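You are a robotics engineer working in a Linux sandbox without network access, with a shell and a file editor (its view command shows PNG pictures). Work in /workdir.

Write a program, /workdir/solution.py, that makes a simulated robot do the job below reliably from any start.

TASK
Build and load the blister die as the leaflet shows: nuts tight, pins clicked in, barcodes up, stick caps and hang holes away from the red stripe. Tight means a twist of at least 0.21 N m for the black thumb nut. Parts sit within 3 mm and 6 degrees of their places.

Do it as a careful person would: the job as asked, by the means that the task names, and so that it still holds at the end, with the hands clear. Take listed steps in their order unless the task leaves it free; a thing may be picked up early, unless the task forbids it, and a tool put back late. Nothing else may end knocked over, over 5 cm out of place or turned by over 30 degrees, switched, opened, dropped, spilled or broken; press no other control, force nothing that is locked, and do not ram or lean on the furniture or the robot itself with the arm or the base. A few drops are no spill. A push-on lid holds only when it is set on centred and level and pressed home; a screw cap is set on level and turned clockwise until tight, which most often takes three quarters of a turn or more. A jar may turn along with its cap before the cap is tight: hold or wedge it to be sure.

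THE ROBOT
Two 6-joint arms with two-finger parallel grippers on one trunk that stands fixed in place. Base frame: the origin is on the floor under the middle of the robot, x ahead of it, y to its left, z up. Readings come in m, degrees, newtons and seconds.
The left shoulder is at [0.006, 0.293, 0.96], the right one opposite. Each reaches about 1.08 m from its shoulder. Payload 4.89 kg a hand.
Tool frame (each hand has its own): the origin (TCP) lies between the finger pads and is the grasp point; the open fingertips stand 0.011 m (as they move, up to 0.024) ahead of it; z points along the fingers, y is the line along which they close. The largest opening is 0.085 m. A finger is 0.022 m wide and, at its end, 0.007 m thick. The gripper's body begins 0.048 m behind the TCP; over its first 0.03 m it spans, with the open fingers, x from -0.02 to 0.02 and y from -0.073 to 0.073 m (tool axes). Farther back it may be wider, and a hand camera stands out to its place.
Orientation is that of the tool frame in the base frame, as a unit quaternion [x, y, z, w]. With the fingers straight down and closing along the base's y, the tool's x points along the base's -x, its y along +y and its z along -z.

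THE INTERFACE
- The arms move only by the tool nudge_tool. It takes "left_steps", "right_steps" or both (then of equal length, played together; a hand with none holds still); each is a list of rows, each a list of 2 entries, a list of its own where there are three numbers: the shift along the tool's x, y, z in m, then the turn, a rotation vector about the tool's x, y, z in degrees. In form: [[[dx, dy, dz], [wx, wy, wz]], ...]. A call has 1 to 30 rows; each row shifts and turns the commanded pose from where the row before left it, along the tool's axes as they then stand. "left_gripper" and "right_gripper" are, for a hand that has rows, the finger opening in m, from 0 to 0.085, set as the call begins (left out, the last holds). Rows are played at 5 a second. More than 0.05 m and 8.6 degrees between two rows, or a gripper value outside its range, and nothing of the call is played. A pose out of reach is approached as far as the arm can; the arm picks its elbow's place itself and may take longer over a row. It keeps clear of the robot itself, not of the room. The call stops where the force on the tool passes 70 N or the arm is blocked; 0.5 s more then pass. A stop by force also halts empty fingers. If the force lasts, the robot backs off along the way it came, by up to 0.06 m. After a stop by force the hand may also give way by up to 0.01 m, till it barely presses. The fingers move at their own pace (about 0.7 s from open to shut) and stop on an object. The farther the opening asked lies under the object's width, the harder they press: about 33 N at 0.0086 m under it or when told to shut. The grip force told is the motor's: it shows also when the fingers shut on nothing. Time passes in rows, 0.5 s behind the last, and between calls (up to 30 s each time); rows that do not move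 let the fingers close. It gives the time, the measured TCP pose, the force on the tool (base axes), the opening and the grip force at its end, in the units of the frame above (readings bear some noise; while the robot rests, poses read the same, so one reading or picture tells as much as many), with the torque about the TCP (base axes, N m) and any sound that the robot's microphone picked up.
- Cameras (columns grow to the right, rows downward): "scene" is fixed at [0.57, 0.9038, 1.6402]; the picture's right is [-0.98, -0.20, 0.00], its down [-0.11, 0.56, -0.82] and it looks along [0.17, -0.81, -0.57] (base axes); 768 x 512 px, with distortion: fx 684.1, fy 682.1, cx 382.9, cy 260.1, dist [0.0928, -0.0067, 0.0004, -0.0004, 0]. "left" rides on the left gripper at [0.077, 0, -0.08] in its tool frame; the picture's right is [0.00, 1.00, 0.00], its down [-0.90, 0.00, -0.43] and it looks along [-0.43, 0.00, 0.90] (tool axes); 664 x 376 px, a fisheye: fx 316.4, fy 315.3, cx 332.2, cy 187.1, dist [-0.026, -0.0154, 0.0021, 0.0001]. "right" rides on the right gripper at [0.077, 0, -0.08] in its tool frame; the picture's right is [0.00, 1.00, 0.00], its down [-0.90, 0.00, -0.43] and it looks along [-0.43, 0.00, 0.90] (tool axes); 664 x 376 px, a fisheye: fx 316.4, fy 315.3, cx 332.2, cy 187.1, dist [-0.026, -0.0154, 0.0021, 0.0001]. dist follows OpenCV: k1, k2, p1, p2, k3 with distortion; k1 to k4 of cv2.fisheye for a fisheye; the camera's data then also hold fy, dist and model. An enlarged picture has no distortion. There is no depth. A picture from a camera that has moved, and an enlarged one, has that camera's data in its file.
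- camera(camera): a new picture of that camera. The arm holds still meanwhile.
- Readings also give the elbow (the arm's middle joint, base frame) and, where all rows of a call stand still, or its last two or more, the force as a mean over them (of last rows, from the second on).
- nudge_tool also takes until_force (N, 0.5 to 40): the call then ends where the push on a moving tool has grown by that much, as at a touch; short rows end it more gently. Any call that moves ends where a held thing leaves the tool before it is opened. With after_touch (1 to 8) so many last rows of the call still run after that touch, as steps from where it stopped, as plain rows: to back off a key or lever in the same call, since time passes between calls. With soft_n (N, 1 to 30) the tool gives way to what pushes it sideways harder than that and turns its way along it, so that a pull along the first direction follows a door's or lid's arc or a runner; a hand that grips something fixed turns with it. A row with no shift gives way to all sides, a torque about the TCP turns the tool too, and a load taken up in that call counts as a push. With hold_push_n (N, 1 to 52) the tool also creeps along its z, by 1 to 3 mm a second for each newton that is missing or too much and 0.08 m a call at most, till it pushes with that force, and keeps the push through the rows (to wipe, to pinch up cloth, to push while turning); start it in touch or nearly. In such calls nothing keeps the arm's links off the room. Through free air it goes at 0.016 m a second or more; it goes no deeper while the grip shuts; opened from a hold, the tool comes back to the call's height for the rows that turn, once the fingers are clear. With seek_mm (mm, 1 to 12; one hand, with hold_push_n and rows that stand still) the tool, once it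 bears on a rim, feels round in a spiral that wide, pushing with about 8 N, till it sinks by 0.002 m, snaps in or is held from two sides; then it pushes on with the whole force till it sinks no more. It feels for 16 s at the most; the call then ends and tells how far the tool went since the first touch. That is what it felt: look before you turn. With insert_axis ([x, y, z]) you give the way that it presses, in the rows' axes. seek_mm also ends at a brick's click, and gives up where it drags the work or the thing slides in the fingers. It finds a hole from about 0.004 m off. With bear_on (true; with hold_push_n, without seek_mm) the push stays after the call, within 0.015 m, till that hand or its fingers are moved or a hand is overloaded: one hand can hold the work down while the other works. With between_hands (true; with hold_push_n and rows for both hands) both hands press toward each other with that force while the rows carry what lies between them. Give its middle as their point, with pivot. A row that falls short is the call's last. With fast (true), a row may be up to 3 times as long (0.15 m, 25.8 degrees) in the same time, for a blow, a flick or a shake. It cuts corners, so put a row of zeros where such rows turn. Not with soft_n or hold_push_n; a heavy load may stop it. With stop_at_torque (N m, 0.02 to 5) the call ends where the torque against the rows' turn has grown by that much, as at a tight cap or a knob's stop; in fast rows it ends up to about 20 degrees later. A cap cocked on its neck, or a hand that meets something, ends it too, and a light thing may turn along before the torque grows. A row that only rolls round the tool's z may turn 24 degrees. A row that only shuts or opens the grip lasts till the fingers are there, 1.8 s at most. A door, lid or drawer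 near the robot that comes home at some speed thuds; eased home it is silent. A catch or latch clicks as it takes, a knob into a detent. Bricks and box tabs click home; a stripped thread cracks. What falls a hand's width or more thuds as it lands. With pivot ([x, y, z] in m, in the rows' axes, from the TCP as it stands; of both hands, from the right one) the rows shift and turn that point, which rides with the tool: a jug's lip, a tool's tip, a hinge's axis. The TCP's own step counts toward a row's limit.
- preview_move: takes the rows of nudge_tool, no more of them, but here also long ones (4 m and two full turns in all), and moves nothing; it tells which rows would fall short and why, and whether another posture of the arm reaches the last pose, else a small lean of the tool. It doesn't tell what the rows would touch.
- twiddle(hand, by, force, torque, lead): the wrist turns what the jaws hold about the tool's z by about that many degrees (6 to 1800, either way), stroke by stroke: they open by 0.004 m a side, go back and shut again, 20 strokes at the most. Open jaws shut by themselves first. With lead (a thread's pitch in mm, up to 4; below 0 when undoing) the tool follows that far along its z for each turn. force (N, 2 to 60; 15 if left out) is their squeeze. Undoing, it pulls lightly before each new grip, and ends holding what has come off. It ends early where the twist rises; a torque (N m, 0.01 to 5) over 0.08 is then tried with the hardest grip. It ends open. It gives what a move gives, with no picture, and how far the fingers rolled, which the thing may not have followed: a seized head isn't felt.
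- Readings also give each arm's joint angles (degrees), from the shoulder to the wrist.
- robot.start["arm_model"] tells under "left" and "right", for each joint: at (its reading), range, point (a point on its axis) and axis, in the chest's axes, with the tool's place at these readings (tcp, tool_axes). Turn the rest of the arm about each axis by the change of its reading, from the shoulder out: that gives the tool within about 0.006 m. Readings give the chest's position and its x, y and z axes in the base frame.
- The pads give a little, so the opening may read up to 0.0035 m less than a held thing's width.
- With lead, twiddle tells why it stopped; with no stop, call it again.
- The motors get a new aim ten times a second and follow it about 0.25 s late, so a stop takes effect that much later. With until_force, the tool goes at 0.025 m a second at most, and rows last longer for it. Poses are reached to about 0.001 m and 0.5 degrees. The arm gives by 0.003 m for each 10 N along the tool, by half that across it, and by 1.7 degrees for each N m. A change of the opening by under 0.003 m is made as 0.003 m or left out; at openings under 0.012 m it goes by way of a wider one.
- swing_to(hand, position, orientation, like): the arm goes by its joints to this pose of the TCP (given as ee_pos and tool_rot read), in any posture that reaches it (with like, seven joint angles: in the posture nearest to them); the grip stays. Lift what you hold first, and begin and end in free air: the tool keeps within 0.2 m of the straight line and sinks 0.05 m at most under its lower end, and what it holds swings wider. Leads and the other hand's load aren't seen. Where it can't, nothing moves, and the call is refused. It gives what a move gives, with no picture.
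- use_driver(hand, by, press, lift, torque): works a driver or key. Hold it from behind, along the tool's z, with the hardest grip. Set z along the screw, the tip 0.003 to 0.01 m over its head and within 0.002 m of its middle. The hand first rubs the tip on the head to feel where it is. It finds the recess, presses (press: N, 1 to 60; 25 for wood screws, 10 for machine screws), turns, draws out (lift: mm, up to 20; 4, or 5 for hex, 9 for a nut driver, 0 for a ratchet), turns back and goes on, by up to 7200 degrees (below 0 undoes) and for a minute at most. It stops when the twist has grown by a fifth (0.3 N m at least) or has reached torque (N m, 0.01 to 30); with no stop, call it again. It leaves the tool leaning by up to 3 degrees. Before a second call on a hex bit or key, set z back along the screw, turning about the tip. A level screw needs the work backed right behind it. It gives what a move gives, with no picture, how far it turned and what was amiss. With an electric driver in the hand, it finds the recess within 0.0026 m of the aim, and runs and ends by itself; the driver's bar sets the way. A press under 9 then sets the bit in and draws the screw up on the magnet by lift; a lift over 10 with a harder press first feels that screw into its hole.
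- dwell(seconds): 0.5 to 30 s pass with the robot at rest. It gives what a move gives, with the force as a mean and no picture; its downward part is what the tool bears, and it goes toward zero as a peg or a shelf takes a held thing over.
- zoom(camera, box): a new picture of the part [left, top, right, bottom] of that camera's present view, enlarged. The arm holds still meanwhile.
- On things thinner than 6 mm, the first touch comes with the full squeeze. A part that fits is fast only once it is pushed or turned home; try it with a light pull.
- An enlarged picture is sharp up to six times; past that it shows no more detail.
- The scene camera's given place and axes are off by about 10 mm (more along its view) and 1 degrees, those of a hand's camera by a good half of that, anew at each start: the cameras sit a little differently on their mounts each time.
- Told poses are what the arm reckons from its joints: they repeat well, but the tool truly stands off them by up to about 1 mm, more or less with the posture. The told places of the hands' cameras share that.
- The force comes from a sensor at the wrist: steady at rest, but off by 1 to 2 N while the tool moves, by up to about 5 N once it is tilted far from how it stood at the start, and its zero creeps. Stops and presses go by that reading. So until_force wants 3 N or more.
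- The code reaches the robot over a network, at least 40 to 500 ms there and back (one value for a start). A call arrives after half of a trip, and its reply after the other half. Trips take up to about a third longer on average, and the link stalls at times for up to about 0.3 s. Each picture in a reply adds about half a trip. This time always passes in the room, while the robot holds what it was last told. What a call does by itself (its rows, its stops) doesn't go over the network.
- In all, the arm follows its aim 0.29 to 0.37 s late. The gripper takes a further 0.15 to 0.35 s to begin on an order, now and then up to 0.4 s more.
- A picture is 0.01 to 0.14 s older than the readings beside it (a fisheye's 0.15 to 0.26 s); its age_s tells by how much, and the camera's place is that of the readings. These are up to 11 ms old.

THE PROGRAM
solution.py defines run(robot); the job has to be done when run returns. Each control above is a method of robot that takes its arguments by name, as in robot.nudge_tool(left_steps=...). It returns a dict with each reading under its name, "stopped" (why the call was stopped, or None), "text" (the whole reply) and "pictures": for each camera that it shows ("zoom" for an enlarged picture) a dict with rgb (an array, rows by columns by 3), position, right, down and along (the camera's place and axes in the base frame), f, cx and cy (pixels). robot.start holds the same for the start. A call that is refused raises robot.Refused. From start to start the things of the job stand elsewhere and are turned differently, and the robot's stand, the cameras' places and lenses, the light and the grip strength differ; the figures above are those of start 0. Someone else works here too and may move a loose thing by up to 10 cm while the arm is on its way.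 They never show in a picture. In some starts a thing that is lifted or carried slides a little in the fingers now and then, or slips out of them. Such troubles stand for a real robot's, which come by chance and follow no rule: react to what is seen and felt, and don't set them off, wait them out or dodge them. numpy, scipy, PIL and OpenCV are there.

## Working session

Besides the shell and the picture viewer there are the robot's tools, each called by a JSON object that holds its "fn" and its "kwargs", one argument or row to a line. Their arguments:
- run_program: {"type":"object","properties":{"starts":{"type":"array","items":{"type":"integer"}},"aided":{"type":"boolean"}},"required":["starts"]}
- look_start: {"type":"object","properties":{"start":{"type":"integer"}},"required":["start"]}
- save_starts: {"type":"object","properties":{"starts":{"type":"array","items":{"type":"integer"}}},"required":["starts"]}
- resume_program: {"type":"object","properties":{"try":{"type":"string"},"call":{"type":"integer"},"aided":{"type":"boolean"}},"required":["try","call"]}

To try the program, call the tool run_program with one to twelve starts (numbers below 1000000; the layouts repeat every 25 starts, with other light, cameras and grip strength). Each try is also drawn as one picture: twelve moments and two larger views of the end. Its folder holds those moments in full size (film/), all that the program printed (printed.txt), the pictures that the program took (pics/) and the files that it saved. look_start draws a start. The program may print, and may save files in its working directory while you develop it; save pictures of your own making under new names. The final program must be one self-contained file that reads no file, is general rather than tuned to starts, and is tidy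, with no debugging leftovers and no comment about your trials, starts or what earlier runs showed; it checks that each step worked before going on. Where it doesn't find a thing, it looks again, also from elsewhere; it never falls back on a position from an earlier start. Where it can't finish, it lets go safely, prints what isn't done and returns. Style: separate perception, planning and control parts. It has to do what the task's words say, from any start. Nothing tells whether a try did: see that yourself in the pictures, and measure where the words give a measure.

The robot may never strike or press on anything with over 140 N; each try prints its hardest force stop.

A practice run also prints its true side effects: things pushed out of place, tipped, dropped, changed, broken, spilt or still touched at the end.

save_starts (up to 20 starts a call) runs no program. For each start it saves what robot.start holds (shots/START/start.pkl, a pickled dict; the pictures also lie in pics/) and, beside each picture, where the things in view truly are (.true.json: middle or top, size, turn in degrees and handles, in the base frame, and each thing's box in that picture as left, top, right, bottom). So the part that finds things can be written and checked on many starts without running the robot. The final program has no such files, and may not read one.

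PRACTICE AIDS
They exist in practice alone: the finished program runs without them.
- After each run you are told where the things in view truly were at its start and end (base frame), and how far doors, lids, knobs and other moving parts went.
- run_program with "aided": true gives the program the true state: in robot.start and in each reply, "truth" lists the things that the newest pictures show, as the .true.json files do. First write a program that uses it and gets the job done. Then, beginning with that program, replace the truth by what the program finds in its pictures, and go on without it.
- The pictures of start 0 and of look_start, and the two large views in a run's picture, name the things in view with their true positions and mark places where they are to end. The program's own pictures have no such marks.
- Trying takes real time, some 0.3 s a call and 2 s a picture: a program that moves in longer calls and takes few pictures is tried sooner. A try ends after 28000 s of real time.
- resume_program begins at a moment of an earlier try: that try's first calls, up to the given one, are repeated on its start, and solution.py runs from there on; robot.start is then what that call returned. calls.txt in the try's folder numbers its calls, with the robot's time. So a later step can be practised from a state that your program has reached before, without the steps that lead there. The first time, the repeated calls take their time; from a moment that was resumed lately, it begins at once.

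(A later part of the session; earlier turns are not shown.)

```bash
cd /workdir; ls -la . dev dev/src dev/exp; wc -l dev/src/*.py; cat dev/build.sh
```

```text
.:
total 80
drwxr-xr-x  9 agent agent  4096 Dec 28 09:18 .
drwxr-xr-x 22 root  root   4096 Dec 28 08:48 ..
drwxr-xr-x  2 agent agent  4096 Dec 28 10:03 __pycache__
drwxr-xr-x  4 agent agent  4096 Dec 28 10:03 dev
drwxr-xr-x  2 agent agent  4096 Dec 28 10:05 out
drwxr-xr-x  2 agent agent  4096 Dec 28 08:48 pics
drwxr-xr-x 19 agent agent  4096 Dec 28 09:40 runs
drwxr-xr-x 27 agent agent  4096 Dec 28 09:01 shots
-rw-r--r--  1 agent agent 43224 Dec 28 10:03 solution.py
drwxr-xr-x  3 agent agent  4096 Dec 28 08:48 start0

dev:
total 132
drwxr-xr-x 4 agent agent  4096 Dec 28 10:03 .
drwxr-xr-x 9 agent agent  4096 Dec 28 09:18 ..
-rw-r--r-- 1 agent agent  2453 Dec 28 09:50 ba.py
-rw-r--r-- 1 agent agent  2060 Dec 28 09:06 base0.py
-rwxr-xr-x 1 agent agent   305 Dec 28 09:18 build.sh
-rw-r--r-- 1 agent agent  1003 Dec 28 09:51 cal1.py
-rw-r--r-- 1 agent agent  2310 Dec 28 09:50 cal2.py
-rw-r--r-- 1 agent agent  2620 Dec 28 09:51 cal3.py
-rw-r--r-- 1 agent agent  1073 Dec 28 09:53 cal4.py
-rw-r--r-- 1 agent agent  2603 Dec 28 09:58 ev1.py
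-rw-r--r-- 1 agent agent  1415 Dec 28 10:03 ev2.py
drwxr-xr-x 2 agent agent  4096 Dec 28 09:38 exp
-rw-r--r-- 1 agent agent  1266 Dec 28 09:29 geo1.py
-rw-r--r-- 1 agent agent  2934 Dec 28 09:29 geo2.py
-rw-r--r-- 1 agent agent  1098 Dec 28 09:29 geo3.py
-rw-r--r-- 1 agent agent  1186 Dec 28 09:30 geo4.py
-rw-r--r-- 1 agent agent  1788 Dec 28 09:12 kin0.py
-rw-r--r-- 1 agent agent 43224 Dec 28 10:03 lib.py
-rw-r--r-- 1 agent agent   786 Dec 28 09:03 montage.py
drwxr-xr-x 2 agent agent  4096 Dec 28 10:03 src
-rw-r--r-- 1 agent agent   845 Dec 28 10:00 t.py
-rw-r--r-- 1 agent agent  3525 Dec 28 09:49 tools.py

dev/exp:
total 28
drwxr-xr-x 2 agent agent 4096 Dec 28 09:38 .
drwxr-xr-x 4 agent agent 4096 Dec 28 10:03 ..
-rw-r--r-- 1 agent agent 2140 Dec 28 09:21 calib0.py
-rw-r--r-- 1 agent agent 3381 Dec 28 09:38 data1.py
-rw-r--r-- 1 agent agent  865 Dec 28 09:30 dbg.py
-rw-r--r-- 1 agent agent 1486 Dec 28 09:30 grip1.py
-rw-r--r-- 1 agent agent  412 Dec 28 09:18 survey.py

dev/src:
total 72
drwxr-xr-x 2 agent agent 4096 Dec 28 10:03 .
drwxr-xr-x 4 agent agent 4096 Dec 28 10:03 ..
-rw-r--r-- 1 agent agent  386 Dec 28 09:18 00_header.py
-rw-r--r-- 1 agent agent 5733 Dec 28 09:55 10_geometry.py
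-rw-r--r-- 1 agent agent 4693 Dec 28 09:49 20_camera.py
-rw-r--r-- 1 agent agent 8993 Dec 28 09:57 30_fit.py
-rw-r--r-- 1 agent agent 6720 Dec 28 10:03 35_parts.py
-rw-r--r-- 1 agent agent 5426 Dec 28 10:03 40_find.py
-rw-r--r-- 1 agent agent 5792 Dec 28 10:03 45_world.py
-rw-r--r-- 1 agent agent 2328 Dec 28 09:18 50_kin.py
-rw-r--r-- 1 agent agent 3153 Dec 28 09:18 70_control.py
   13 dev/src/00_header.py
  165 dev/src/10_geometry.py
  103 dev/src/20_camera.py
  187 dev/src/30_fit.py
  136 dev/src/35_parts.py
   98 dev/src/40_find.py
  119 dev/src/45_world.py
   47 dev/src/50_kin.py
   77 dev/src/70_control.py
  945 total
#!/bin/bash
# usage: build.sh [experiment file]
cd /workdir/dev
cat src/*.py > /workdir/dev/lib.py
cp lib.py /workdir/solution.py
if [ -n "$1" ]; then for f in "$@"; do cat $f >> /workdir/solution.py; done; fi
python3 -m py_compile /workdir/solution.py && echo built $(wc -l < /workdir/solution.py) lines
```

```bash
cd /workdir/dev/src; cat 00_header.py 10_geometry.py 20_camera.py
```

```text
"""Builds and loads the blister die.

The file has five parts: geometry, perception, planning, control and the job.
Lengths are in metres and angles in degrees, in the robot's base frame.
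"""
from dataclasses import dataclass, field, replace

import cv2
import numpy as np
from scipy import ndimage
from scipy.optimize import least_squares
from scipy.spatial.transform import Rotation


# ----------------------------------------------------------------------------
# Geometry
# ----------------------------------------------------------------------------

MM = 0.001
TABLE = 0.740
UP = np.array([0.0, 0.0, 1.0])
HAND_DOWN = np.diag([-1.0, 1.0, -1.0])


def vec(*values):
    return np.array(values, float)


def mm(*values):
    return vec(*values) * MM


def unit(v):
    return v / np.linalg.norm(v)


def wrap(angle, period=360.0):
    return (angle + period / 2) % period - period / 2


def heading(angle):
    return vec(np.cos(np.radians(angle)), np.sin(np.radians(angle)), 0.0)


def bearing(v):
    return float(np.degrees(np.arctan2(v[1], v[0])))


def turn(rotvec):
    return Rotation.from_rotvec(rotvec, degrees=True).as_matrix()


def turn_of(R):
    return Rotation.from_matrix(R).as_rotvec(degrees=True)


def spin(angle):
    return turn(UP * angle)


@dataclass(frozen=True, eq=False)
class Pose:
    """A rigid placement; `a @ b` chains two, and `a(points)` maps points."""
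    p: np.ndarray
    R: np.ndarray

    @staticmethod
    def level(x, y, z, yaw=0.0):
        return Pose(vec(x, y, z), spin(yaw))

    def __matmul__(self, other):
        return Pose(self.p + self.R @ other.p, self.R @ other.R)

    def __call__(self, points):
        return np.asarray(points) @ self.R.T + self.p

    @property
    def inv(self):
        return Pose(-self.R.T @ self.p, self.R.T)

    @property
    def yaw(self):
        return bearing(self.R[:, 0])

    @property
    def lean(self):
        return float(np.degrees(np.arccos(min(1.0, abs(self.R[2, 2])))))

    def shifted(self, shift):
        return Pose(self.p + shift, self.R)

    def raised(self, height):
        return self.shifted(UP * height)

    def at_height(self, z):
        return self.raised(z - self.p[2])

    def backed(self, distance):
        return self.shifted(-distance * self.R[:, 2])

    def gap(self, other):
        """Distance and angle to another pose."""
        return np.linalg.norm(self.p - other.p), np.linalg.norm(turn_of(self.R.T @ other.R))


def hand_pose(p, yaw=0.0, tilt=0.0):
    """Fingers down, the camera behind the heading `yaw`, the fingertips swung ahead by `tilt`."""
    return Pose(np.asarray(p, float), spin(yaw) @ turn(vec(0, -tilt, 0)) @ HAND_DOWN)


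def box_corners(low, high):
    return np.array([[x, y, z] for x in (low[0], high[0]) for y in (low[1], high[1]) for z in (low[2], high[2])])


@dataclass(frozen=True, eq=False)
class Solid:
    """A body made of boxes, each with its middle, its axes and its half sizes."""
    middles: np.ndarray
    axes: np.ndarray
    halves: np.ndarray

    @staticmethod
    def of(*boxes):
        """From boxes that are given by their low and high corners."""
        low, high = np.moveaxis(np.array(boxes, float).reshape(-1, 2, 3), 1, 0)
        return Solid((low + high) / 2, np.tile(np.eye(3), (len(low), 1, 1)), np.abs(high - low) / 2)

    @staticmethod
    def union(solids):
        solids = [Solid.of(), *solids]
        return Solid(*(np.concatenate([getattr(s, name) for s in solids]) for name in ("middles", "axes", "halves")))

    def at(self, pose):
        return Solid(pose(self.middles), pose.R @ self.axes, self.halves)

    def distance(self, points):
        """How far each point lies outside the body."""
        local = np.einsum("bij,...bi->...bj", self.axes, np.asarray(points)[..., None, :] - self.middles)
        return (np.abs(local) - self.halves).max(-1).min(-1, initial=1.0)

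    def clearance(self, other):
        """The gap to another body by separating axes; negative where they overlap."""
        apart = other.middles[None] - self.middles[:, None]
        spans = [np.einsum("bij,bj->bi", np.abs(s.axes), s.halves) for s in (self, other)]
        rough = (np.abs(apart) - spans[0][:, None] - spans[1][None]).max(-1)
        a, b = np.nonzero(rough < 0.03)
        mine, theirs = self.axes[a].swapaxes(1, 2), other.axes[b].swapaxes(1, 2)
        crossed = np.cross(mine[:, :, None], theirs[:, None]).reshape(-1, 9, 3)
        crossed /= np.maximum(np.linalg.norm(crossed, axis=2, keepdims=True), 1e-6)
        ways = np.concatenate([mine, theirs, crossed], 1)
        gaps = (np.abs(ways @ apart[a, b][..., None]) - np.abs(ways @ self.axes[a]) @ self.halves[a][..., None]
                - np.abs(ways @ other.axes[b]) @ other.halves[b][..., None])[..., 0]
        gaps[np.linalg.norm(ways, axis=2) < 0.5] = -1.0
        return float(gaps.max(1, initial=-1.0).min(initial=0.03))


def fingertip(opening):
    """How far the fingertips stand ahead of the tool centre point; they swing on links."""
    return -0.0329 + np.sqrt(0.0572 ** 2 - (opening / 2 - 0.0053) ** 2)


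HAND_BOXES_IN_VIEW = 8


def hand_boxes(opening, margin=0.0):
    """The hand as boxes (low and high corner) in the tool frame: fingers first, then body, camera and wrist."""
    inner, tip = opening / 2, fingertip(opening)
    finger = [((-0.011, inner, tip - 0.038), (0.011, inner + 0.0075, tip)),
              ((-0.0075, inner + 0.007, tip - 0.040), (0.0075, inner + 0.0135, tip - 0.006)),
              ((-0.0135, max(0.0, inner - 0.003), tip - 0.058), (0.0135, inner + 0.029, tip - 0.040)),
              ((-0.0195, 0.0, -0.095), (0.0195, min(0.073, 0.055 + 0.45 * inner), tip - 0.058))]
    boxes = [(vec(*low), vec(*high)) for low, high in finger]
    boxes += [(vec(low[0], -high[1], low[2]), vec(high[0], -low[1], high[2])) for low, high in finger]
    boxes += [(vec(-0.038, -0.040, -0.30), vec(0.038, 0.040, -0.085)),
              (vec(0.038, -0.020, -0.125), vec(0.103, 0.020, -0.072)),
              (vec(-0.060, -0.018, -0.125), vec(-0.038, 0.018, -0.078))]
    return [(low - margin, high + margin) for low, high in boxes]


# ----------------------------------------------------------------------------
# Perception: pictures
# ----------------------------------------------------------------------------

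def contrast(a, b):
    return (a - b) / (a + b + 16.0)


# Each cue: how it is got from red, green and blue, and the least fall over two pixels that counts as an edge.
CUES = {
    "red": (lambda r, g, b: contrast(r, g), 0.02),
    "yellow": (lambda r, g, b: contrast((r + g) / 2, b), 0.03),
    "light": (lambda r, g, b: np.log(r + g + b + 40.0), 0.04),
    "white": (lambda r, g, b: np.log(np.minimum(r, b) + 14.0), 0.04),
}


def sample(image, pixels):
    pixels = pixels.astype(np.float32)
    return cv2.remap(image, pixels[..., 0], pixels[..., 1], cv2.INTER_LINEAR, borderMode=cv2.BORDER_REPLICATE)


class Picture:
    """An enlarged (pinhole) hand-camera picture, with the place it was taken from."""

    def __init__(self, data, lens, opening):
        self.rgb = data["rgb"]
        self.f, self.centre = data["f"], vec(data["cx"], data["cy"])
        self.lens, self.opening = lens, opening
        self.tool = Lens.told_pose(data) @ lens.told.inv
        self.cache = {}

    def cue(self, name):
        if name not in self.cache:
            smooth = cv2.GaussianBlur(self.rgb * self.lens.gains, (0, 0), max(0.7, self.f / 1400))
            self.cache[name] = CUES[name][0](*cv2.split(smooth))
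        return self.cache[name]

    def shows(self, pixels):
        """Whether these pixels lie in the picture and aren't hidden by the hand."""
        if "clear" not in self.cache:
            clear = np.zeros(self.rgb.shape[:2], np.uint8)
            clear[2:-2, 2:-2] = 1
            for low, high in hand_boxes(self.opening, margin=1.5 * MM)[:HAND_BOXES_IN_VIEW]:
                corners = self.project(box_corners(low, high), self.lens.mount)
                cv2.fillConvexPoly(clear, cv2.convexHull(np.clip(corners, -3e4, 3e4).astype(np.int32)), 0)
            self.cache["clear"] = clear
        clear = self.cache["clear"]
        u, v = np.moveaxis(np.clip(np.rint(pixels), 0, vec(*clear.shape[::-1]) - 1).astype(int), -1, 0)
        return clear[v, u] > 0

    @property
    def pose(self):
        return self.tool @ self.lens.mount

    def project(self, points, pose=None):
        q = (pose or self.pose).inv(points)
        return q[..., :2] / np.maximum(q[..., 2:], 1e-4) * self.f + self.centre

    def on_plane(self, pixels, z):
        pixels = (np.asarray(pixels, float) - self.centre) / self.f
        pose = self.pose
        rays = np.concatenate([pixels, np.ones_like(pixels[..., :1])], -1) @ pose.R.T
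        return pose.p + rays * ((z - pose.p[2]) / rays[..., 2:])


class Lens:
    """A hand camera: its told mount, the mount found by calibration, its colour cast and its fisheye."""
    MAT_COLOUR = vec(0.755, 1.0, 0.80)

    def __init__(self, start, side):
        data, model = start["pictures"][side], start["arm_model"][side]
        axes = Rotation.from_matrix(np.array(model["tool_axes"]).T).as_matrix()
        self.told = Pose(np.array(start[side + "_ee_pos"]), axes).inv @ self.told_pose(data)
        self.mount, self.gains = self.told, np.ones(3, np.float32)
        self.focal, self.centre = vec(data["f"], data["fy"]), vec(data["cx"], data["cy"])
        self.dist, self.size = np.asarray(data["dist"]), vec(*data["rgb"].shape[1::-1])

    @staticmethod
    def told_pose(data):
        axes = np.stack([data["right"], data["down"], data["along"]], 1)
        return Pose(np.array(data["position"]), Rotation.from_matrix(axes).as_matrix())

    def balance(self, picture):
        """Takes the colour cast from a picture that mostly shows the green mat."""
        colours = cv2.blur(picture.rgb, (5, 5))[60:420:4, 40:-40:4].reshape(-1, 3) + 1.0
        ratios = colours / colours[:, 1:2]
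        greener = ratios[ratios[:, 0] <= np.median(ratios[:, 0])]
        self.gains = (self.MAT_COLOUR / np.median(greener, 0)).astype(np.float32)

    def box_round(self, tool, points, least=56):
        """The square part of the fisheye view that shows `points` when the hand is at `tool`."""
        q = (tool @ self.mount).inv(np.atleast_2d(points))
        r = np.maximum(np.hypot(q[:, 0], q[:, 1]), 1e-9)
        theta = np.arctan2(r, q[:, 2])
        bent = theta * np.polyval([*self.dist[::-1], 1.0], theta ** 2)
        pixels = q[:, :2] * (bent / r)[:, None] * self.focal + self.centre
        low, high = pixels.min(0), pixels.max(0)
        half = np.minimum(max((high - low).max(), least), self.size) / 2
        middle = np.clip((low + high) / 2, half, self.size - half)
        return [int(round(v)) for v in (*(middle - half), *(middle + half))]
```

```bash
cd /workdir/dev/src; cat 30_fit.py 35_parts.py
```

```text
# ----------------------------------------------------------------------------
# Perception: fitting a part's edges to pictures
# ----------------------------------------------------------------------------

@dataclass
class Edges:
    """Points on edges, each with its edge's direction and the way out of the side where `cue` is high."""
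    cue: str
    points: np.ndarray
    along: np.ndarray
    outward: np.ndarray


def line_edges(cue, a, b, outward, step=2 * MM, trim=1 * MM):
    length = np.linalg.norm(b - a)
    places = np.linspace(trim, length - trim, max(3, int(length / step)))[:, None]
    along = np.tile(unit(b - a), (len(places), 1))
    return Edges(cue, a + places * along, along, np.tile(outward, (len(places), 1)))


def rectangle_edges(cue, middle, size, step=2 * MM, inward=False):
    """A level rectangle with the cue high inside it, or outside if `inward`."""
    x, y = vec(size[0] / 2, 0, 0), vec(0, size[1] / 2, 0)
    return [line_edges(cue, middle + out - side, middle + out + side, unit(out) * (-1 if inward else 1),
                       min(step, np.linalg.norm(side) / 4))
            for out, side in ((x, y), (-x, y), (y, x), (-y, x))]


def circle_edges(cue, middle, radius, count=24, inward=False):
    angles = np.arange(count) * 2 * np.pi / count
    out = np.stack([np.cos(angles), np.sin(angles), 0 * angles], 1)
    return Edges(cue, middle + radius * out, np.cross(UP, out), -out if inward else out)


def flank_edges(cue, start, end, radius, eye):
    """The two sides of a cylinder round the x axis, as seen from `eye`."""
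    middle, half = np.arctan2(eye[2], eye[1]), np.arccos(min(1.0, radius / np.hypot(eye[1], eye[2])))
    sides = [vec(0, np.cos(middle + a), np.sin(middle + a)) for a in (-half, half)]
    return [line_edges(cue, vec(start, 0, 0) + radius * out, vec(end, 0, 0) + radius * out, out) for out in sides]


def band_edges(cue, place, radius, eye, count=16):
    """The near side of a ring round the x axis, where the cue falls along x."""
    angles = np.arctan2(eye[2], eye[1]) + np.linspace(-1.0, 1.0, count)
    out = np.stack([0 * angles, np.cos(angles), np.sin(angles)], 1)
    ahead = np.tile(vec(1, 0, 0), (count, 1))
    return Edges(cue, place * ahead + radius * out, np.cross(ahead, out), ahead)


def silhouette(cue, corners, eye, step=2 * MM, inward=False):
    """The outline of the convex solid with these corners, as seen from `eye`."""
    middle = corners.mean(0)
    view = unit(middle - eye)
    across = np.linalg.svd(view[None])[2][1:]
    flat = (corners - eye) @ across.T / ((corners - eye) @ view)[:, None]
    ring = corners[cv2.convexHull(flat.astype(np.float32), returnPoints=False)[:, 0]]
    sides = np.roll(ring, -1, 0) - ring
    ends = np.cumsum(np.linalg.norm(np.cross(sides, view), axis=1))
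    places = np.arange(step / 2, ends[-1], step)
    side = np.searchsorted(ends, places)
    points = ring[side] + sides[side] * (1 - (ends[side] - places) / np.diff(ends, prepend=0)[side])[:, None]
    along = sides[side] / np.linalg.norm(sides[side], axis=1, keepdims=True)
    outward = np.cross(along, view)
    outward *= np.sign(((points - middle) * outward).sum(1, keepdims=True))
    return Edges(cue, points, along, -outward if inward else outward)


def turned_corners(profile, count=32):
    """Corners of a solid of revolution about the x axis; `profile` lists (place, radius) in mm."""
    angles = np.arange(count) * 2 * np.pi / count
    rings = [np.stack([np.full(count, place), r * np.cos(angles), r * np.sin(angles)], 1) for place, r in profile]
    return np.concatenate(rings) * MM


@dataclass
class Matches:
    """Model points with the picture lines on which their edges were found."""
    picture: Picture
    points: np.ndarray
    normals: np.ndarray
    offsets: np.ndarray
    found: np.ndarray

    def misses(self, pose, camera=None):
        """How far, in pixels, the model at `pose` lies from the edges found."""
        pixels = self.picture.project(pose(self.points[self.found]), camera)
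        return (pixels * self.normals[self.found]).sum(1) - self.offsets[self.found]


def match_edges(picture, pose, edges, search):
    """Looks across each edge, `search` metres either way, for the steepest fall of its cue."""
    depth = picture.pose.inv(pose.p)[2]
    reach = int(np.clip(search * picture.f / max(depth, 0.05), 3, 80)) + 2
    steps = np.arange(-reach, reach + 1, dtype=float)
    rows = []
    for edge in edges:
        pixels = picture.project(pose(edge.points))
        along = picture.project(pose(edge.points + 1e-4 * edge.along)) - pixels
        along /= np.maximum(np.linalg.norm(along, axis=1, keepdims=True), 1e-9)
        normals = along[:, ::-1] * vec(1, -1)
        out = picture.project(pose(edge.points + 1e-4 * edge.outward)) - pixels
        normals *= np.where((normals * out).sum(1) < 0, -1, 1)[:, None]
        seen = picture.shows(pixels)
        if not seen.any():
            continue
        pixels, normals, along = pixels[seen], normals[seen], along[seen]
        track = pixels[:, None] + steps[None, :, None] * normals[:, None]
        image, least = picture.cue(edge.cue), CUES[edge.cue][1]
        profile = sum(sample(image, track + side * along[:, None]) for side in (-1.5, 0, 1.5)) / 3
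        fall = (profile[:, :-2] - profile[:, 2:]) * picture.shows(track[:, 1:-1])
        best = np.argmax((fall * (1 - 0.5 * (steps[1:-1] / reach) ** 2))[:, 1:-1], 1) + 1
        before, peak, after = (fall[np.arange(len(best)), best + k] for k in (-1, 0, 1))
        shift = np.clip(0.5 * (before - after) / np.minimum(before - 2 * peak + after, -1e-9), -1, 1)
        offsets = (pixels * normals).sum(1) + steps[best + 1] + shift
        rows.append((edge.points[seen], normals, offsets, peak > least / max(1.0, picture.f / 1200)))
    if not rows:
        return Matches(picture, np.zeros((0, 3)), np.zeros((0, 2)), np.zeros(0), np.zeros(0, bool))
    return Matches(picture, *(np.concatenate(column) for column in zip(*rows)))


def robust_solve(misses, count, scale, prior=None):
    """Gauss-Newton on `misses(x)` that gives little weight to those beyond `scale`."""
    x, step = np.zeros(count), 0.01
    prior = np.diag(1e-3 + (np.zeros(count) if prior is None else np.asarray(prior)))
    base = misses(x)
    slopes = np.stack([(misses(step * e) - base) / step for e in np.eye(count)], 1)
    for width in scale * vec(3, 2, 1.5, 1, 1, 1):
        now = base + slopes @ x
        weighted = slopes / (1 + (now / width) ** 2)[:, None] ** 2
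        x = x - np.linalg.solve(weighted.T @ slopes + prior, weighted.T @ now + prior @ x)
    return x


LEVEL = np.eye(6)[[0, 1, 5]]
LEVEL_ANY_HEIGHT = np.eye(6)[[0, 1, 2, 5]]
SHIFT_LEVEL = np.eye(6)[[0, 1]]
ANY_WAY = np.eye(6)


def nudged(pose, change):
    """The pose after a shift (mm) and a turn (degrees) in its own axes."""
    return pose @ Pose(change[:3] * MM, turn(change[3:]))


def fit_edges(pictures, pose, outline, freedom=LEVEL, search=6 * MM, tolerance=0.6 * MM):
    """Moves `pose` within `freedom` till `outline(eye)` lies on the pictures' edges.

    Returns the pose and the share of the visible outline that was found there."""
    share = 0.0
    for width in np.geomspace(search, 1.0 * MM, 5):
        matches = [match_edges(p, pose, outline(pose.inv(p.pose.p)), width) for p in pictures]
        scales = [m.picture.pose.inv(pose.p)[2] / m.picture.f / MM for m in matches]
        if sum(m.found.sum() for m in matches) < 4 * len(freedom):
            return pose, 0.0

        def misses(x, start=pose):
            moved = nudged(start, x @ freedom)
            return np.concatenate([m.misses(moved) * s for m, s in zip(matches, scales)])

        x = robust_solve(misses, len(freedom), 0.45 * width / MM, np.full(len(freedom), 0.02))
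        share = (np.abs(misses(x)) < max(tolerance / MM, 1.3 * max(scales))).sum() / sum(len(m.found) for m in matches)
        pose = nudged(pose, x @ freedom)
    return pose, share


def calibrate(lens, pictures, pose, outline):
    """Finds the camera's true mount from pictures of one level part; returns the part's pose and the misfit."""
    misfit = np.inf
    matches, places = [], []
    for picture in pictures:
        place, share = fit_edges([picture], pose, outline, LEVEL, 16 * MM)
        place, share = fit_edges([picture], place, outline, LEVEL_ANY_HEIGHT, 5 * MM)
        if share > 0.6:
            matches.append(match_edges(picture, place, outline(place.inv(picture.pose.p)), 1.5 * MM))
    if len(matches) < 4:
        return pose, misfit
    for scale in (30.0, 4.0, 1.0, 0.7):
        def misses(x):
            mount, place = nudged(lens.mount, x[:6]), nudged(pose, x[6:] @ LEVEL)
            return np.concatenate([m.misses(place, m.picture.tool @ mount) for m in matches])

        x = robust_solve(misses, 9, scale)
        misfit = float(np.percentile(np.abs(misses(x)), 80))
        lens.mount, pose = nudged(lens.mount, x[:6]), nudged(pose, x[6:] @ LEVEL)
    return pose, misfit


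# ----------------------------------------------------------------------------
# Perception: what the die and its parts look like
#
# The die's origin lies on the base plate, midway between the studs; its x axis points away from the red stripe,
# and so does each part's in the finished die. Flat parts have their origin in the middle of the top face, round
# ones on their axis. A pin's x axis runs from the shank to the tip, its origin is at the shoulder.
# ----------------------------------------------------------------------------

STUDS = [mm(0, -104, 0), mm(0, 104, 0)]
NESTS = [mm(0, -35.8, 0), mm(0, 35.8, 0)]
PIN_HOLES = [mm(81.8, -35.8, 0), mm(81.8, 35.8, 0), mm(45, 0, 0),
             mm(-45, -71.6, 0), mm(-45, 0, 0), mm(-45, 71.6, 0)]
RACK_HOLES = [mm(-155.55, y, 0) for y in range(-90, 91, 36)]

PIN_UPRIGHT = Pose(mm(0, 0, 0), turn(vec(0, -90, 0)))
PIN_HEAD = turned_corners([(0, 5.9), (12.5, 5.9), (18.8, 3.2)])
PIN_SHANK = turned_corners([(-8, 1.6), (-6, 2.7), (0, 2.7)])


def die_outline(eye):
    plate = rectangle_edges("red", mm(5.7, 0, -0.6), mm(180, 236), 5 * MM)
    holes = [circle_edges("light", hole, 3.25 * MM, 12, inward=True) for hole in RACK_HOLES]
    rack = [line_edges("red", mm(-175.5, -109, 0), mm(-175.5, 109, 0), vec(-1, 0, 0), 5 * MM)] * int(eye[0] > -0.17)
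    return rectangle_edges("red", mm(-77.5, 0, 0.45), mm(6.4, 119.5)) + plate[:1] + plate[2:] + holes + rack


def board_outline(eye):
    edges = rectangle_edges("red", mm(-79, 0, 0), mm(5.9, 120.2), 4 * MM)
    for nest in NESTS:
        edges += rectangle_edges("red", nest, mm(134.4, 50.7), 4 * MM)
    edges += [circle_edges("light", hole, 4.3 * MM, 16, inward=True) for hole in STUDS]
    return edges + [circle_edges("light", hole, 3.05 * MM, 8, inward=True) for hole in PIN_HOLES]


def riser_outline(eye):
    return ([silhouette("red", box_corners(mm(-75, -12.2, -24), mm(75, 12.2, 0)), eye, 4 * MM)]
            + [circle_edges("light", mm(x, 0, 0), 4.3 * MM, 20, inward=True) for x in (-55, 0, 55)])


def nut_outline(eye):
    return [circle_edges("light", mm(0, 0, 0), 6.2 * MM, 32), circle_edges("red", mm(0, 0, 0), 13.8 * MM, 32)]


def pin_outline(eye):
    shank = silhouette("red", PIN_SHANK, eye, 1 * MM)
    bare = shank.points[:, 0] < min(-1.0 * MM, -5.9 * MM * eye[0] / np.hypot(eye[1], eye[2]))
    return [silhouette("yellow", PIN_HEAD, eye, 1.7 * MM), silhouette("red", PIN_HEAD, eye, 1.9 * MM),
            Edges("red", shank.points[bare], shank.along[bare], shank.outward[bare])]


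def blister_outline(eye):
    return (rectangle_edges("white", mm(0, 0, 0), mm(134, 50), 4 * MM)
            + rectangle_edges("red", mm(0, 0, 0), mm(134.4, 50.4), 8 * MM))


def stick_outline(eye):
    return (flank_edges("yellow", -19 * MM, 20 * MM, 12.5 * MM, eye)
            + flank_edges("red", 26 * MM, 51 * MM, 11.6 * MM, eye)
            + flank_edges("white", -51 * MM, -39 * MM, 12.3 * MM, eye)
            + [band_edges("yellow", 20.7 * MM, 12.4 * MM, eye), band_edges("light", 24 * MM, 11.8 * MM, eye)])


def card_outline(eye):
    edge = rectangle_edges("white", mm(0, 0, 0), mm(150.5, 58.5), 3 * MM)
    band = rectangle_edges("yellow", mm(50.4, 0, 0), mm(18, 56), 2 * MM)
    return edge + band[:2]


def standing_pin_outline(eye):
    head = PIN_HEAD @ PIN_UPRIGHT.R.T
    return [silhouette("yellow", head, eye, 1.2 * MM)]


def round_solid(low, high, radius):
    """An upright cylinder, made of three boxes."""
    slat = Solid.of((vec(-0.87 * radius, -radius / 2, low), vec(0.87 * radius, radius / 2, high)))
    return Solid.union(slat.at(Pose.level(0, 0, 0, yaw)) for yaw in (0, 60, 120))


@dataclass(frozen=True)
class Patch:
    """The patch of colour that gives a part away: its middle, length and width in mm, and the way it runs."""
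    colour: str
    middle: tuple
    length: float
    width: float
    yaw: float = 0.0


@dataclass(frozen=True, eq=False)
class Kind:
    name: str
    count: int
    outline: object
    solid: Solid
    height: float               # of the origin over the surface that the part lies on
    period: float               # the turn about z after which it is the same; 0 if it is round
    patch: Patch = None
    perch: Solid = None         # the block that it is laid out on, if any
    rolls: bool = False
    small: bool = False
    good: float = 0.62          # the least share of its outline that has to be found

    @property
    def corners(self):
        return np.concatenate([Pose(middle, axes)(box_corners(-half, half)) for middle, axes, half
                               in zip(self.solid.middles, self.solid.axes, self.solid.halves)])


DIE = Kind("base plate", 1, die_outline, Solid.union(
    [Solid.of((mm(-84.5, -118, -12), mm(96, 118, 0)), (mm(-12, -137, -12), mm(12, 137, -4)),
              (mm(-176, -109.5, -12), mm(-135.5, 109.5, 0)))]
    + [Solid.of((at + mm(-4, -4, 0), at + mm(4, 4, 45)), (at + mm(-59, -4, 0), at + mm(59, 4, 9))) for at in STUDS]),
    12 * MM, 360, Patch("red", (-77.5, 0, 0), 120, 6, 90), good=0.45)
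BOARD = Kind("nest board", 1, board_outline, Solid.of(
    (mm(-84, -118, -10), mm(96, -53.8, 0)), (mm(-84, -17.8, -10), mm(96, 17.8, 0)),
    (mm(-84, 53.8, -10), mm(96, 118, 0)), (mm(-84, -118, -10), mm(-60, 118, 0)), (mm(60, -118, -10), mm(96, 118, 0))),
    10 * MM, 360, Patch("red", (-79, 0, 0), 120, 6, 90), perch=Solid.of((mm(-84, -118, -30), mm(96, 118, -10))))
RISER = Kind("riser bar", 2, riser_outline, Solid.of((mm(-75, -12, -24), mm(75, 12, 0))),
             24 * MM, 180, Patch("brown", (0, 0, -6), 150, 30), good=0.72)
CARD = Kind("card", 2, card_outline, Solid.of((mm(-75, -29, -1), mm(75, 29, 0))),
            0.7 * MM, 360, Patch("yellow", (50.4, 0, 0), 58, 18, 90),
            perch=Solid.of((mm(-60, -22, -18.7), mm(60, 22, -0.7))), good=0.7)
BLISTER = Kind("blister", 2, blister_outline, Solid.of(
    (mm(-67, -25, -1), mm(67, 25, 0)), (mm(-58, -17, -31), mm(58, 17, 0))), 31 * MM, 180, good=0.75)
STICK = Kind("glue stick", 2, stick_outline, Solid.of((mm(-52.5, -12, -12), mm(52.5, 12, 12))),
             12 * MM, 360, Patch("yellow", (-3, 0, 7), 47, 24), rolls=True)
NUT = Kind("thumb nut", 2, nut_outline, round_solid(-16 * MM, 0.0, 14 * MM),
           16 * MM, 0, Patch("yellow", (0, 0, 0), 11, 11), small=True)
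PIN = Kind("guide pin", 6, pin_outline, Solid.of(
    (mm(0, -6, -6), mm(13, 6, 6)), (mm(13, -4.5, -4.5), mm(19, 4.5, 4.5)), (mm(-8, -3, -3), mm(0, 3, 3))),
    6 * MM, 360, Patch("yellow", (8.5, 0, 0), 18, 11), rolls=True, small=True)
STANDING_PIN = Kind("standing guide pin", 6, standing_pin_outline, round_solid(0.0, 19 * MM, 6 * MM),
                    0.0, 0, small=True, good=0.5)
LOOSE_KINDS = [BOARD, RISER, CARD, STICK, BLISTER, NUT, PIN]
```

```bash
cd /workdir/dev/src; cat 40_find.py 45_world.py
```

```text
# ----------------------------------------------------------------------------
# Perception: finding parts in a picture
# ----------------------------------------------------------------------------

# Each colour: its masks from the red and yellow cues, a loose one and a strict one.
COLOURS = {
    "red": lambda red, yellow: [red > 0.26],
    "brown": lambda red, yellow: [(red > least) & (red < 0.3) & (yellow < most)
                                  for least, most in ((0.05, 0.16), (0.08, 0.23))],
    "yellow": lambda red, yellow: [(yellow > least) & (red < 0.24) for least in (0.17, 0.32)],
}


def colour_patches(picture, colour):
    """The pixels of each patch of one colour."""
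    key = colour + " patches"
    if key not in picture.cache:
        picture.cache[key] = []
        for mask in COLOURS[colour](picture.cue("red"), picture.cue("yellow")):
            labels, _ = ndimage.label(cv2.morphologyEx(mask.astype(np.uint8), cv2.MORPH_CLOSE, np.ones((3, 3))))
            for label, box in enumerate(ndimage.find_objects(labels), 1):
                pixels = np.argwhere(labels[box] == label)[:, ::-1] + (box[1].start, box[0].start)
                if len(pixels) > 20:
                    picture.cache[key].append(pixels[::1 + len(pixels) // 2000])
    return picture.cache[key]


def patch_guesses(picture, kind, z):
    """For each patch that may be the kind's, the poses at height `z` that would put it there."""
    patch = kind.patch
    for pixels in colour_patches(picture, patch.colour):
        points = picture.on_plane(pixels, z + patch.middle[2] * MM)
        spread, axes = np.linalg.eigh(np.cov(points[:, :2].T))
        width, length = np.sqrt(12 * np.maximum(spread, 0)) / MM
        if 0.5 < length / patch.length < 1.6 and 0.5 < width / patch.width < 1.8:
            yaws = {0: [0], 180: [0], 360: [0, 180]}[kind.period] + ([60, 120, 240, 300] if kind is PIN else [])
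            unseen = (patch.length - length) / 2 * MM * vec(*axes[:, 1], 0)
            middles = points.mean(0) + np.outer([0, -1, 1] if patch.length - length > 12 else [0], unseen)
            yield [Pose(middle, spin(bearing(axes[:, 1]) - patch.yaw + yaw)) @ Pose.level(*-mm(*patch.middle))
                   for middle in middles for yaw in yaws]


def rectangle_guesses(picture, kind, z, cell=2 * MM, half=170):
    """Places where a pale rectangle of the kind's size may lie, from a top view that is turned step by step."""
    middle = picture.on_plane(picture.centre + vec(0, -60), z)
    a, b = np.rint(kind.solid.halves[0, :2] / cell).astype(int)
    grid = np.stack([*np.mgrid[-half:half, -half:half], np.zeros((2 * half, 2 * half))], -1) * cell
    pixels = picture.project(middle + grid)
    view = sample(cv2.blur(picture.cue("white"), (3, 3)), pixels)
    peaks = []
    for yaw in range(0, 180, 3):
        turned = cv2.warpAffine(view, cv2.getRotationMatrix2D((half, half), -yaw, 1), view.shape)
        rise = [np.tanh(12 * np.gradient(turned, axis=axis)) for axis in (0, 1)]
        ends, sides = cv2.blur(rise[0], (2 * b, 1)), cv2.blur(rise[1], (1, 2 * a))
        edges = np.stack([np.roll(ends, a, 0), -np.roll(ends, -a, 0), np.roll(sides, b, 1), -np.roll(sides, -b, 1)])
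        score = edges.mean(0) + 0.5 * edges.min(0)
        for i, j in np.argwhere((score > 0.55) & (score == cv2.dilate(score, np.ones((15, 15))))):
            peaks.append((score[i, j], Pose(middle, spin(yaw)) @ Pose.level(*grid[i, j])))
    kept = []
    for _, pose in sorted(peaks, key=lambda peak: -peak[0]):
        if all(pose.gap(other)[0] > 30 * MM for other in kept):
            kept.append(pose)
    return [[pose] for pose in kept[:6]]


def in_sight(picture, kind, pose):
    """The share of a part's outline that lies in the picture and isn't hidden by the hand."""
    points = np.concatenate([edges.points for edges in kind.outline(pose.inv(picture.pose.p))])
    return picture.shows(picture.project(pose(points))).mean()


def fit_part(pictures, kind, pose, search=6 * MM, freedom=LEVEL):
    """Fits a part near `pose`; returns its pose and how well it fits, from 0 to 1."""
    if kind.period == 0:
        freedom = freedom[freedom[:, 5] == 0]
    pose, share = fit_edges(pictures, pose, kind.outline, freedom, search)
    return pose, share * min(1.0, max(in_sight(picture, kind, pose) for picture in pictures) / 0.55)


def find_parts(picture, kind, z, allowed):
    """The poses and fits of all parts of a kind that lie level at height `z` and at `allowed` places."""
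    found = []
    for guesses in (patch_guesses if kind.patch else rectangle_guesses)(picture, kind, z):
        guesses = [guess for guess in guesses if allowed(guess)]
        if guesses and all(pose.gap(guess)[0] > 7 * MM for pose, _ in found for guess in guesses):
            fits = [fit_part([picture], kind, guess, (3 if kind.small else 8) * MM) for guess in guesses]
            pose, share = max(fits, key=lambda fit: fit[1])
            if share > kind.good:
                found.append((pose, share))
    return sorted(found, key=lambda fit: -fit[1])


def refit(picture, kind, pose):
    """Fits a part near where it was last seen; a pin may turn out to lie the other way round."""
    guesses = [pose, pose @ Pose.level(17 * MM, 0, 0, 180)] if kind is PIN else [pose]
    fits = [fit_part([picture], kind, guess, (4 if kind.small else 6) * MM) for guess in guesses]
    return max(fits, key=lambda fit: fit[1])

# ----------------------------------------------------------------------------
# Perception: what is known about the table
# ----------------------------------------------------------------------------

@dataclass(eq=False)
class Part:
    kind: Kind
    pose: Pose
    grain: float = 0.0          # the size of a pixel in the sharpest look at it
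    state: str = "loose"        # or "held", "racked", "home"

    @property
    def solid(self):
        return self.kind.solid.at(self.pose)


class World:
    """The die, the fixed things round it and the parts seen so far."""
    WORK_AREA = (mm(-240, -640, -100), mm(235, 540, 100))
    TABLE_TOP = (mm(-240, -800, -70), mm(700, 800, -12))

    def __init__(self, die):
        self.die, self.parts = die, []
        self.table = Solid.of(self.TABLE_TOP).at(die)
        self.fixtures = [DIE.solid.at(die)]
        self.backdrop = Solid.of()

    def standing(self, without=None):
        """All that stands on the table."""
        parts = [part.solid for part in self.parts if part is not without and part.state != "held"]
        return Solid.union([self.backdrop, *self.fixtures, *parts])

    def room(self, without=None):
        return Solid.union([self.table, self.standing(without)])

    def loose(self, kind):
        return [part for part in self.parts if part.kind is kind and part.state == "loose"]

    def missing(self, kind):
        kinds = (PIN, STANDING_PIN) if kind is PIN else (kind,)
        return kind.count - sum(part.kind in kinds for part in self.parts)

    def forget(self, part):
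        self.parts = [other for other in self.parts if other is not part]

    def hidden(self, picture, point, without=None):
        """Whether a known thing stands at this point or between it and the camera."""
        ray = point + np.arange(2 * MM, 80 * MM, 3 * MM)[:, None] * unit(picture.pose.p - point)
        return self.standing(without).distance(ray).min() < 0.5 * MM

    @staticmethod
    def grain(picture, pose):
        """The size of a pixel on the table at that place, as far as it shows detail."""
        line = picture.pose.p - pose.p
        return np.linalg.norm(line) / picture.f / unit(line)[2]

    def observe(self, picture):
        """Brings the loose parts up to date with a picture."""
        for kind in LOOSE_KINDS:
            for part in self.loose(kind):
                self.follow(picture, part)
        for kind in LOOSE_KINDS:
            for z in self.heights(kind):
                for pose, _ in find_parts(picture, kind, z, lambda guess: self.may_lie(picture, kind, guess)):
                    if self.may_lie(picture, kind, pose):
                        self.add(Part(kind, pose, self.grain(picture, pose)))

    @staticmethod
    def heights(kind):
        perched = [TABLE - (kind.perch.middles - kind.perch.halves)[0, 2]] if kind.perch else []
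        return perched + [TABLE + kind.height]

    def may_lie(self, picture, kind, pose):
        middle = pose(kind.solid.middles[0] * vec(1, 1, 0))
        if Solid.of(self.WORK_AREA).at(self.die).distance(middle) > 0 or self.grain(picture, pose) > 1.6 * MM:
            return False
        if kind.small and (self.hidden(picture, middle) or in_sight(picture, kind, pose) < 0.95):
            return False
        others = Solid.union([DIE.solid.at(self.die), *(part.solid for part in self.parts
                                                        if kind.small or not part.kind.small)])
        return kind.solid.at(pose).clearance(others) > -4 * MM

    def add(self, part):
        """Takes in a newly seen part; small ones that it covers were a mistake."""
        self.parts = [other for other in self.parts
                      if other.state != "loose" or other.solid.clearance(part.solid) > -4 * MM] + [part]
        if part.kind.perch and part.pose.p[2] > TABLE + part.kind.height + 10 * MM:
            if Solid.union(self.fixtures).distance(part.pose.raised(-14 * MM).p) > 0:
                self.fixtures.append(part.kind.perch.at(part.pose))

    def follow(self, picture, part):
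        """Refines a part that the picture shows well, or forgets it if it is no longer there."""
        kind, grain = part.kind, self.grain(picture, part.pose)
        if (grain > 1.2 * MM or in_sight(picture, kind, part.pose) < (0.98 if kind.small else 0.7)
                or self.hidden(picture, part.pose.p, part)):
            return
        pose, share = refit(picture, kind, part.pose)
        if share > kind.good:
            if grain < 1.3 * part.grain or pose.gap(part.pose)[0] > 4 * grain + 2 * MM:
                part.pose, part.grain = pose, grain
        elif grain < 1.3 * part.grain or share < 0.4:
            self.forget(part)

    def map_backdrop(self, pictures):
        """Marks what stands behind the parts: in each strip, all beyond the farthest bit of bare mat."""
        ahead, across = np.arange(100, 340, 4) * MM, np.arange(-640, 560, 10) * MM
        grid = self.die(np.stack([*np.meshgrid(ahead, across), np.full((len(across), len(ahead)), -12 * MM)], -1))
        free = np.zeros(grid.shape[:2], bool)
        for picture in pictures:
            pixels = picture.project(grid)
            green = picture.shows(pixels) & (sample(picture.cue("red"), pixels) < -0.06)
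            free |= ndimage.binary_opening(green, np.ones((2, 3)))
        for part in self.parts:
            free |= part.solid.distance(grid * vec(1, 1, 0) + UP * part.pose.p[2]) < 15 * MM
        feet = np.where(free, ahead, ahead[0]).max(1).reshape(-1, 4).min(1)
        wall = Solid.of((mm(0, -20, 0), mm(200, 20, 300)))
        self.backdrop = Solid.union(wall.at(self.die @ Pose(vec(foot, y, -12 * MM), turn(vec(0, 18, 0))))
                                    for foot, y in zip(feet, across.reshape(-1, 4).mean(1)))
```

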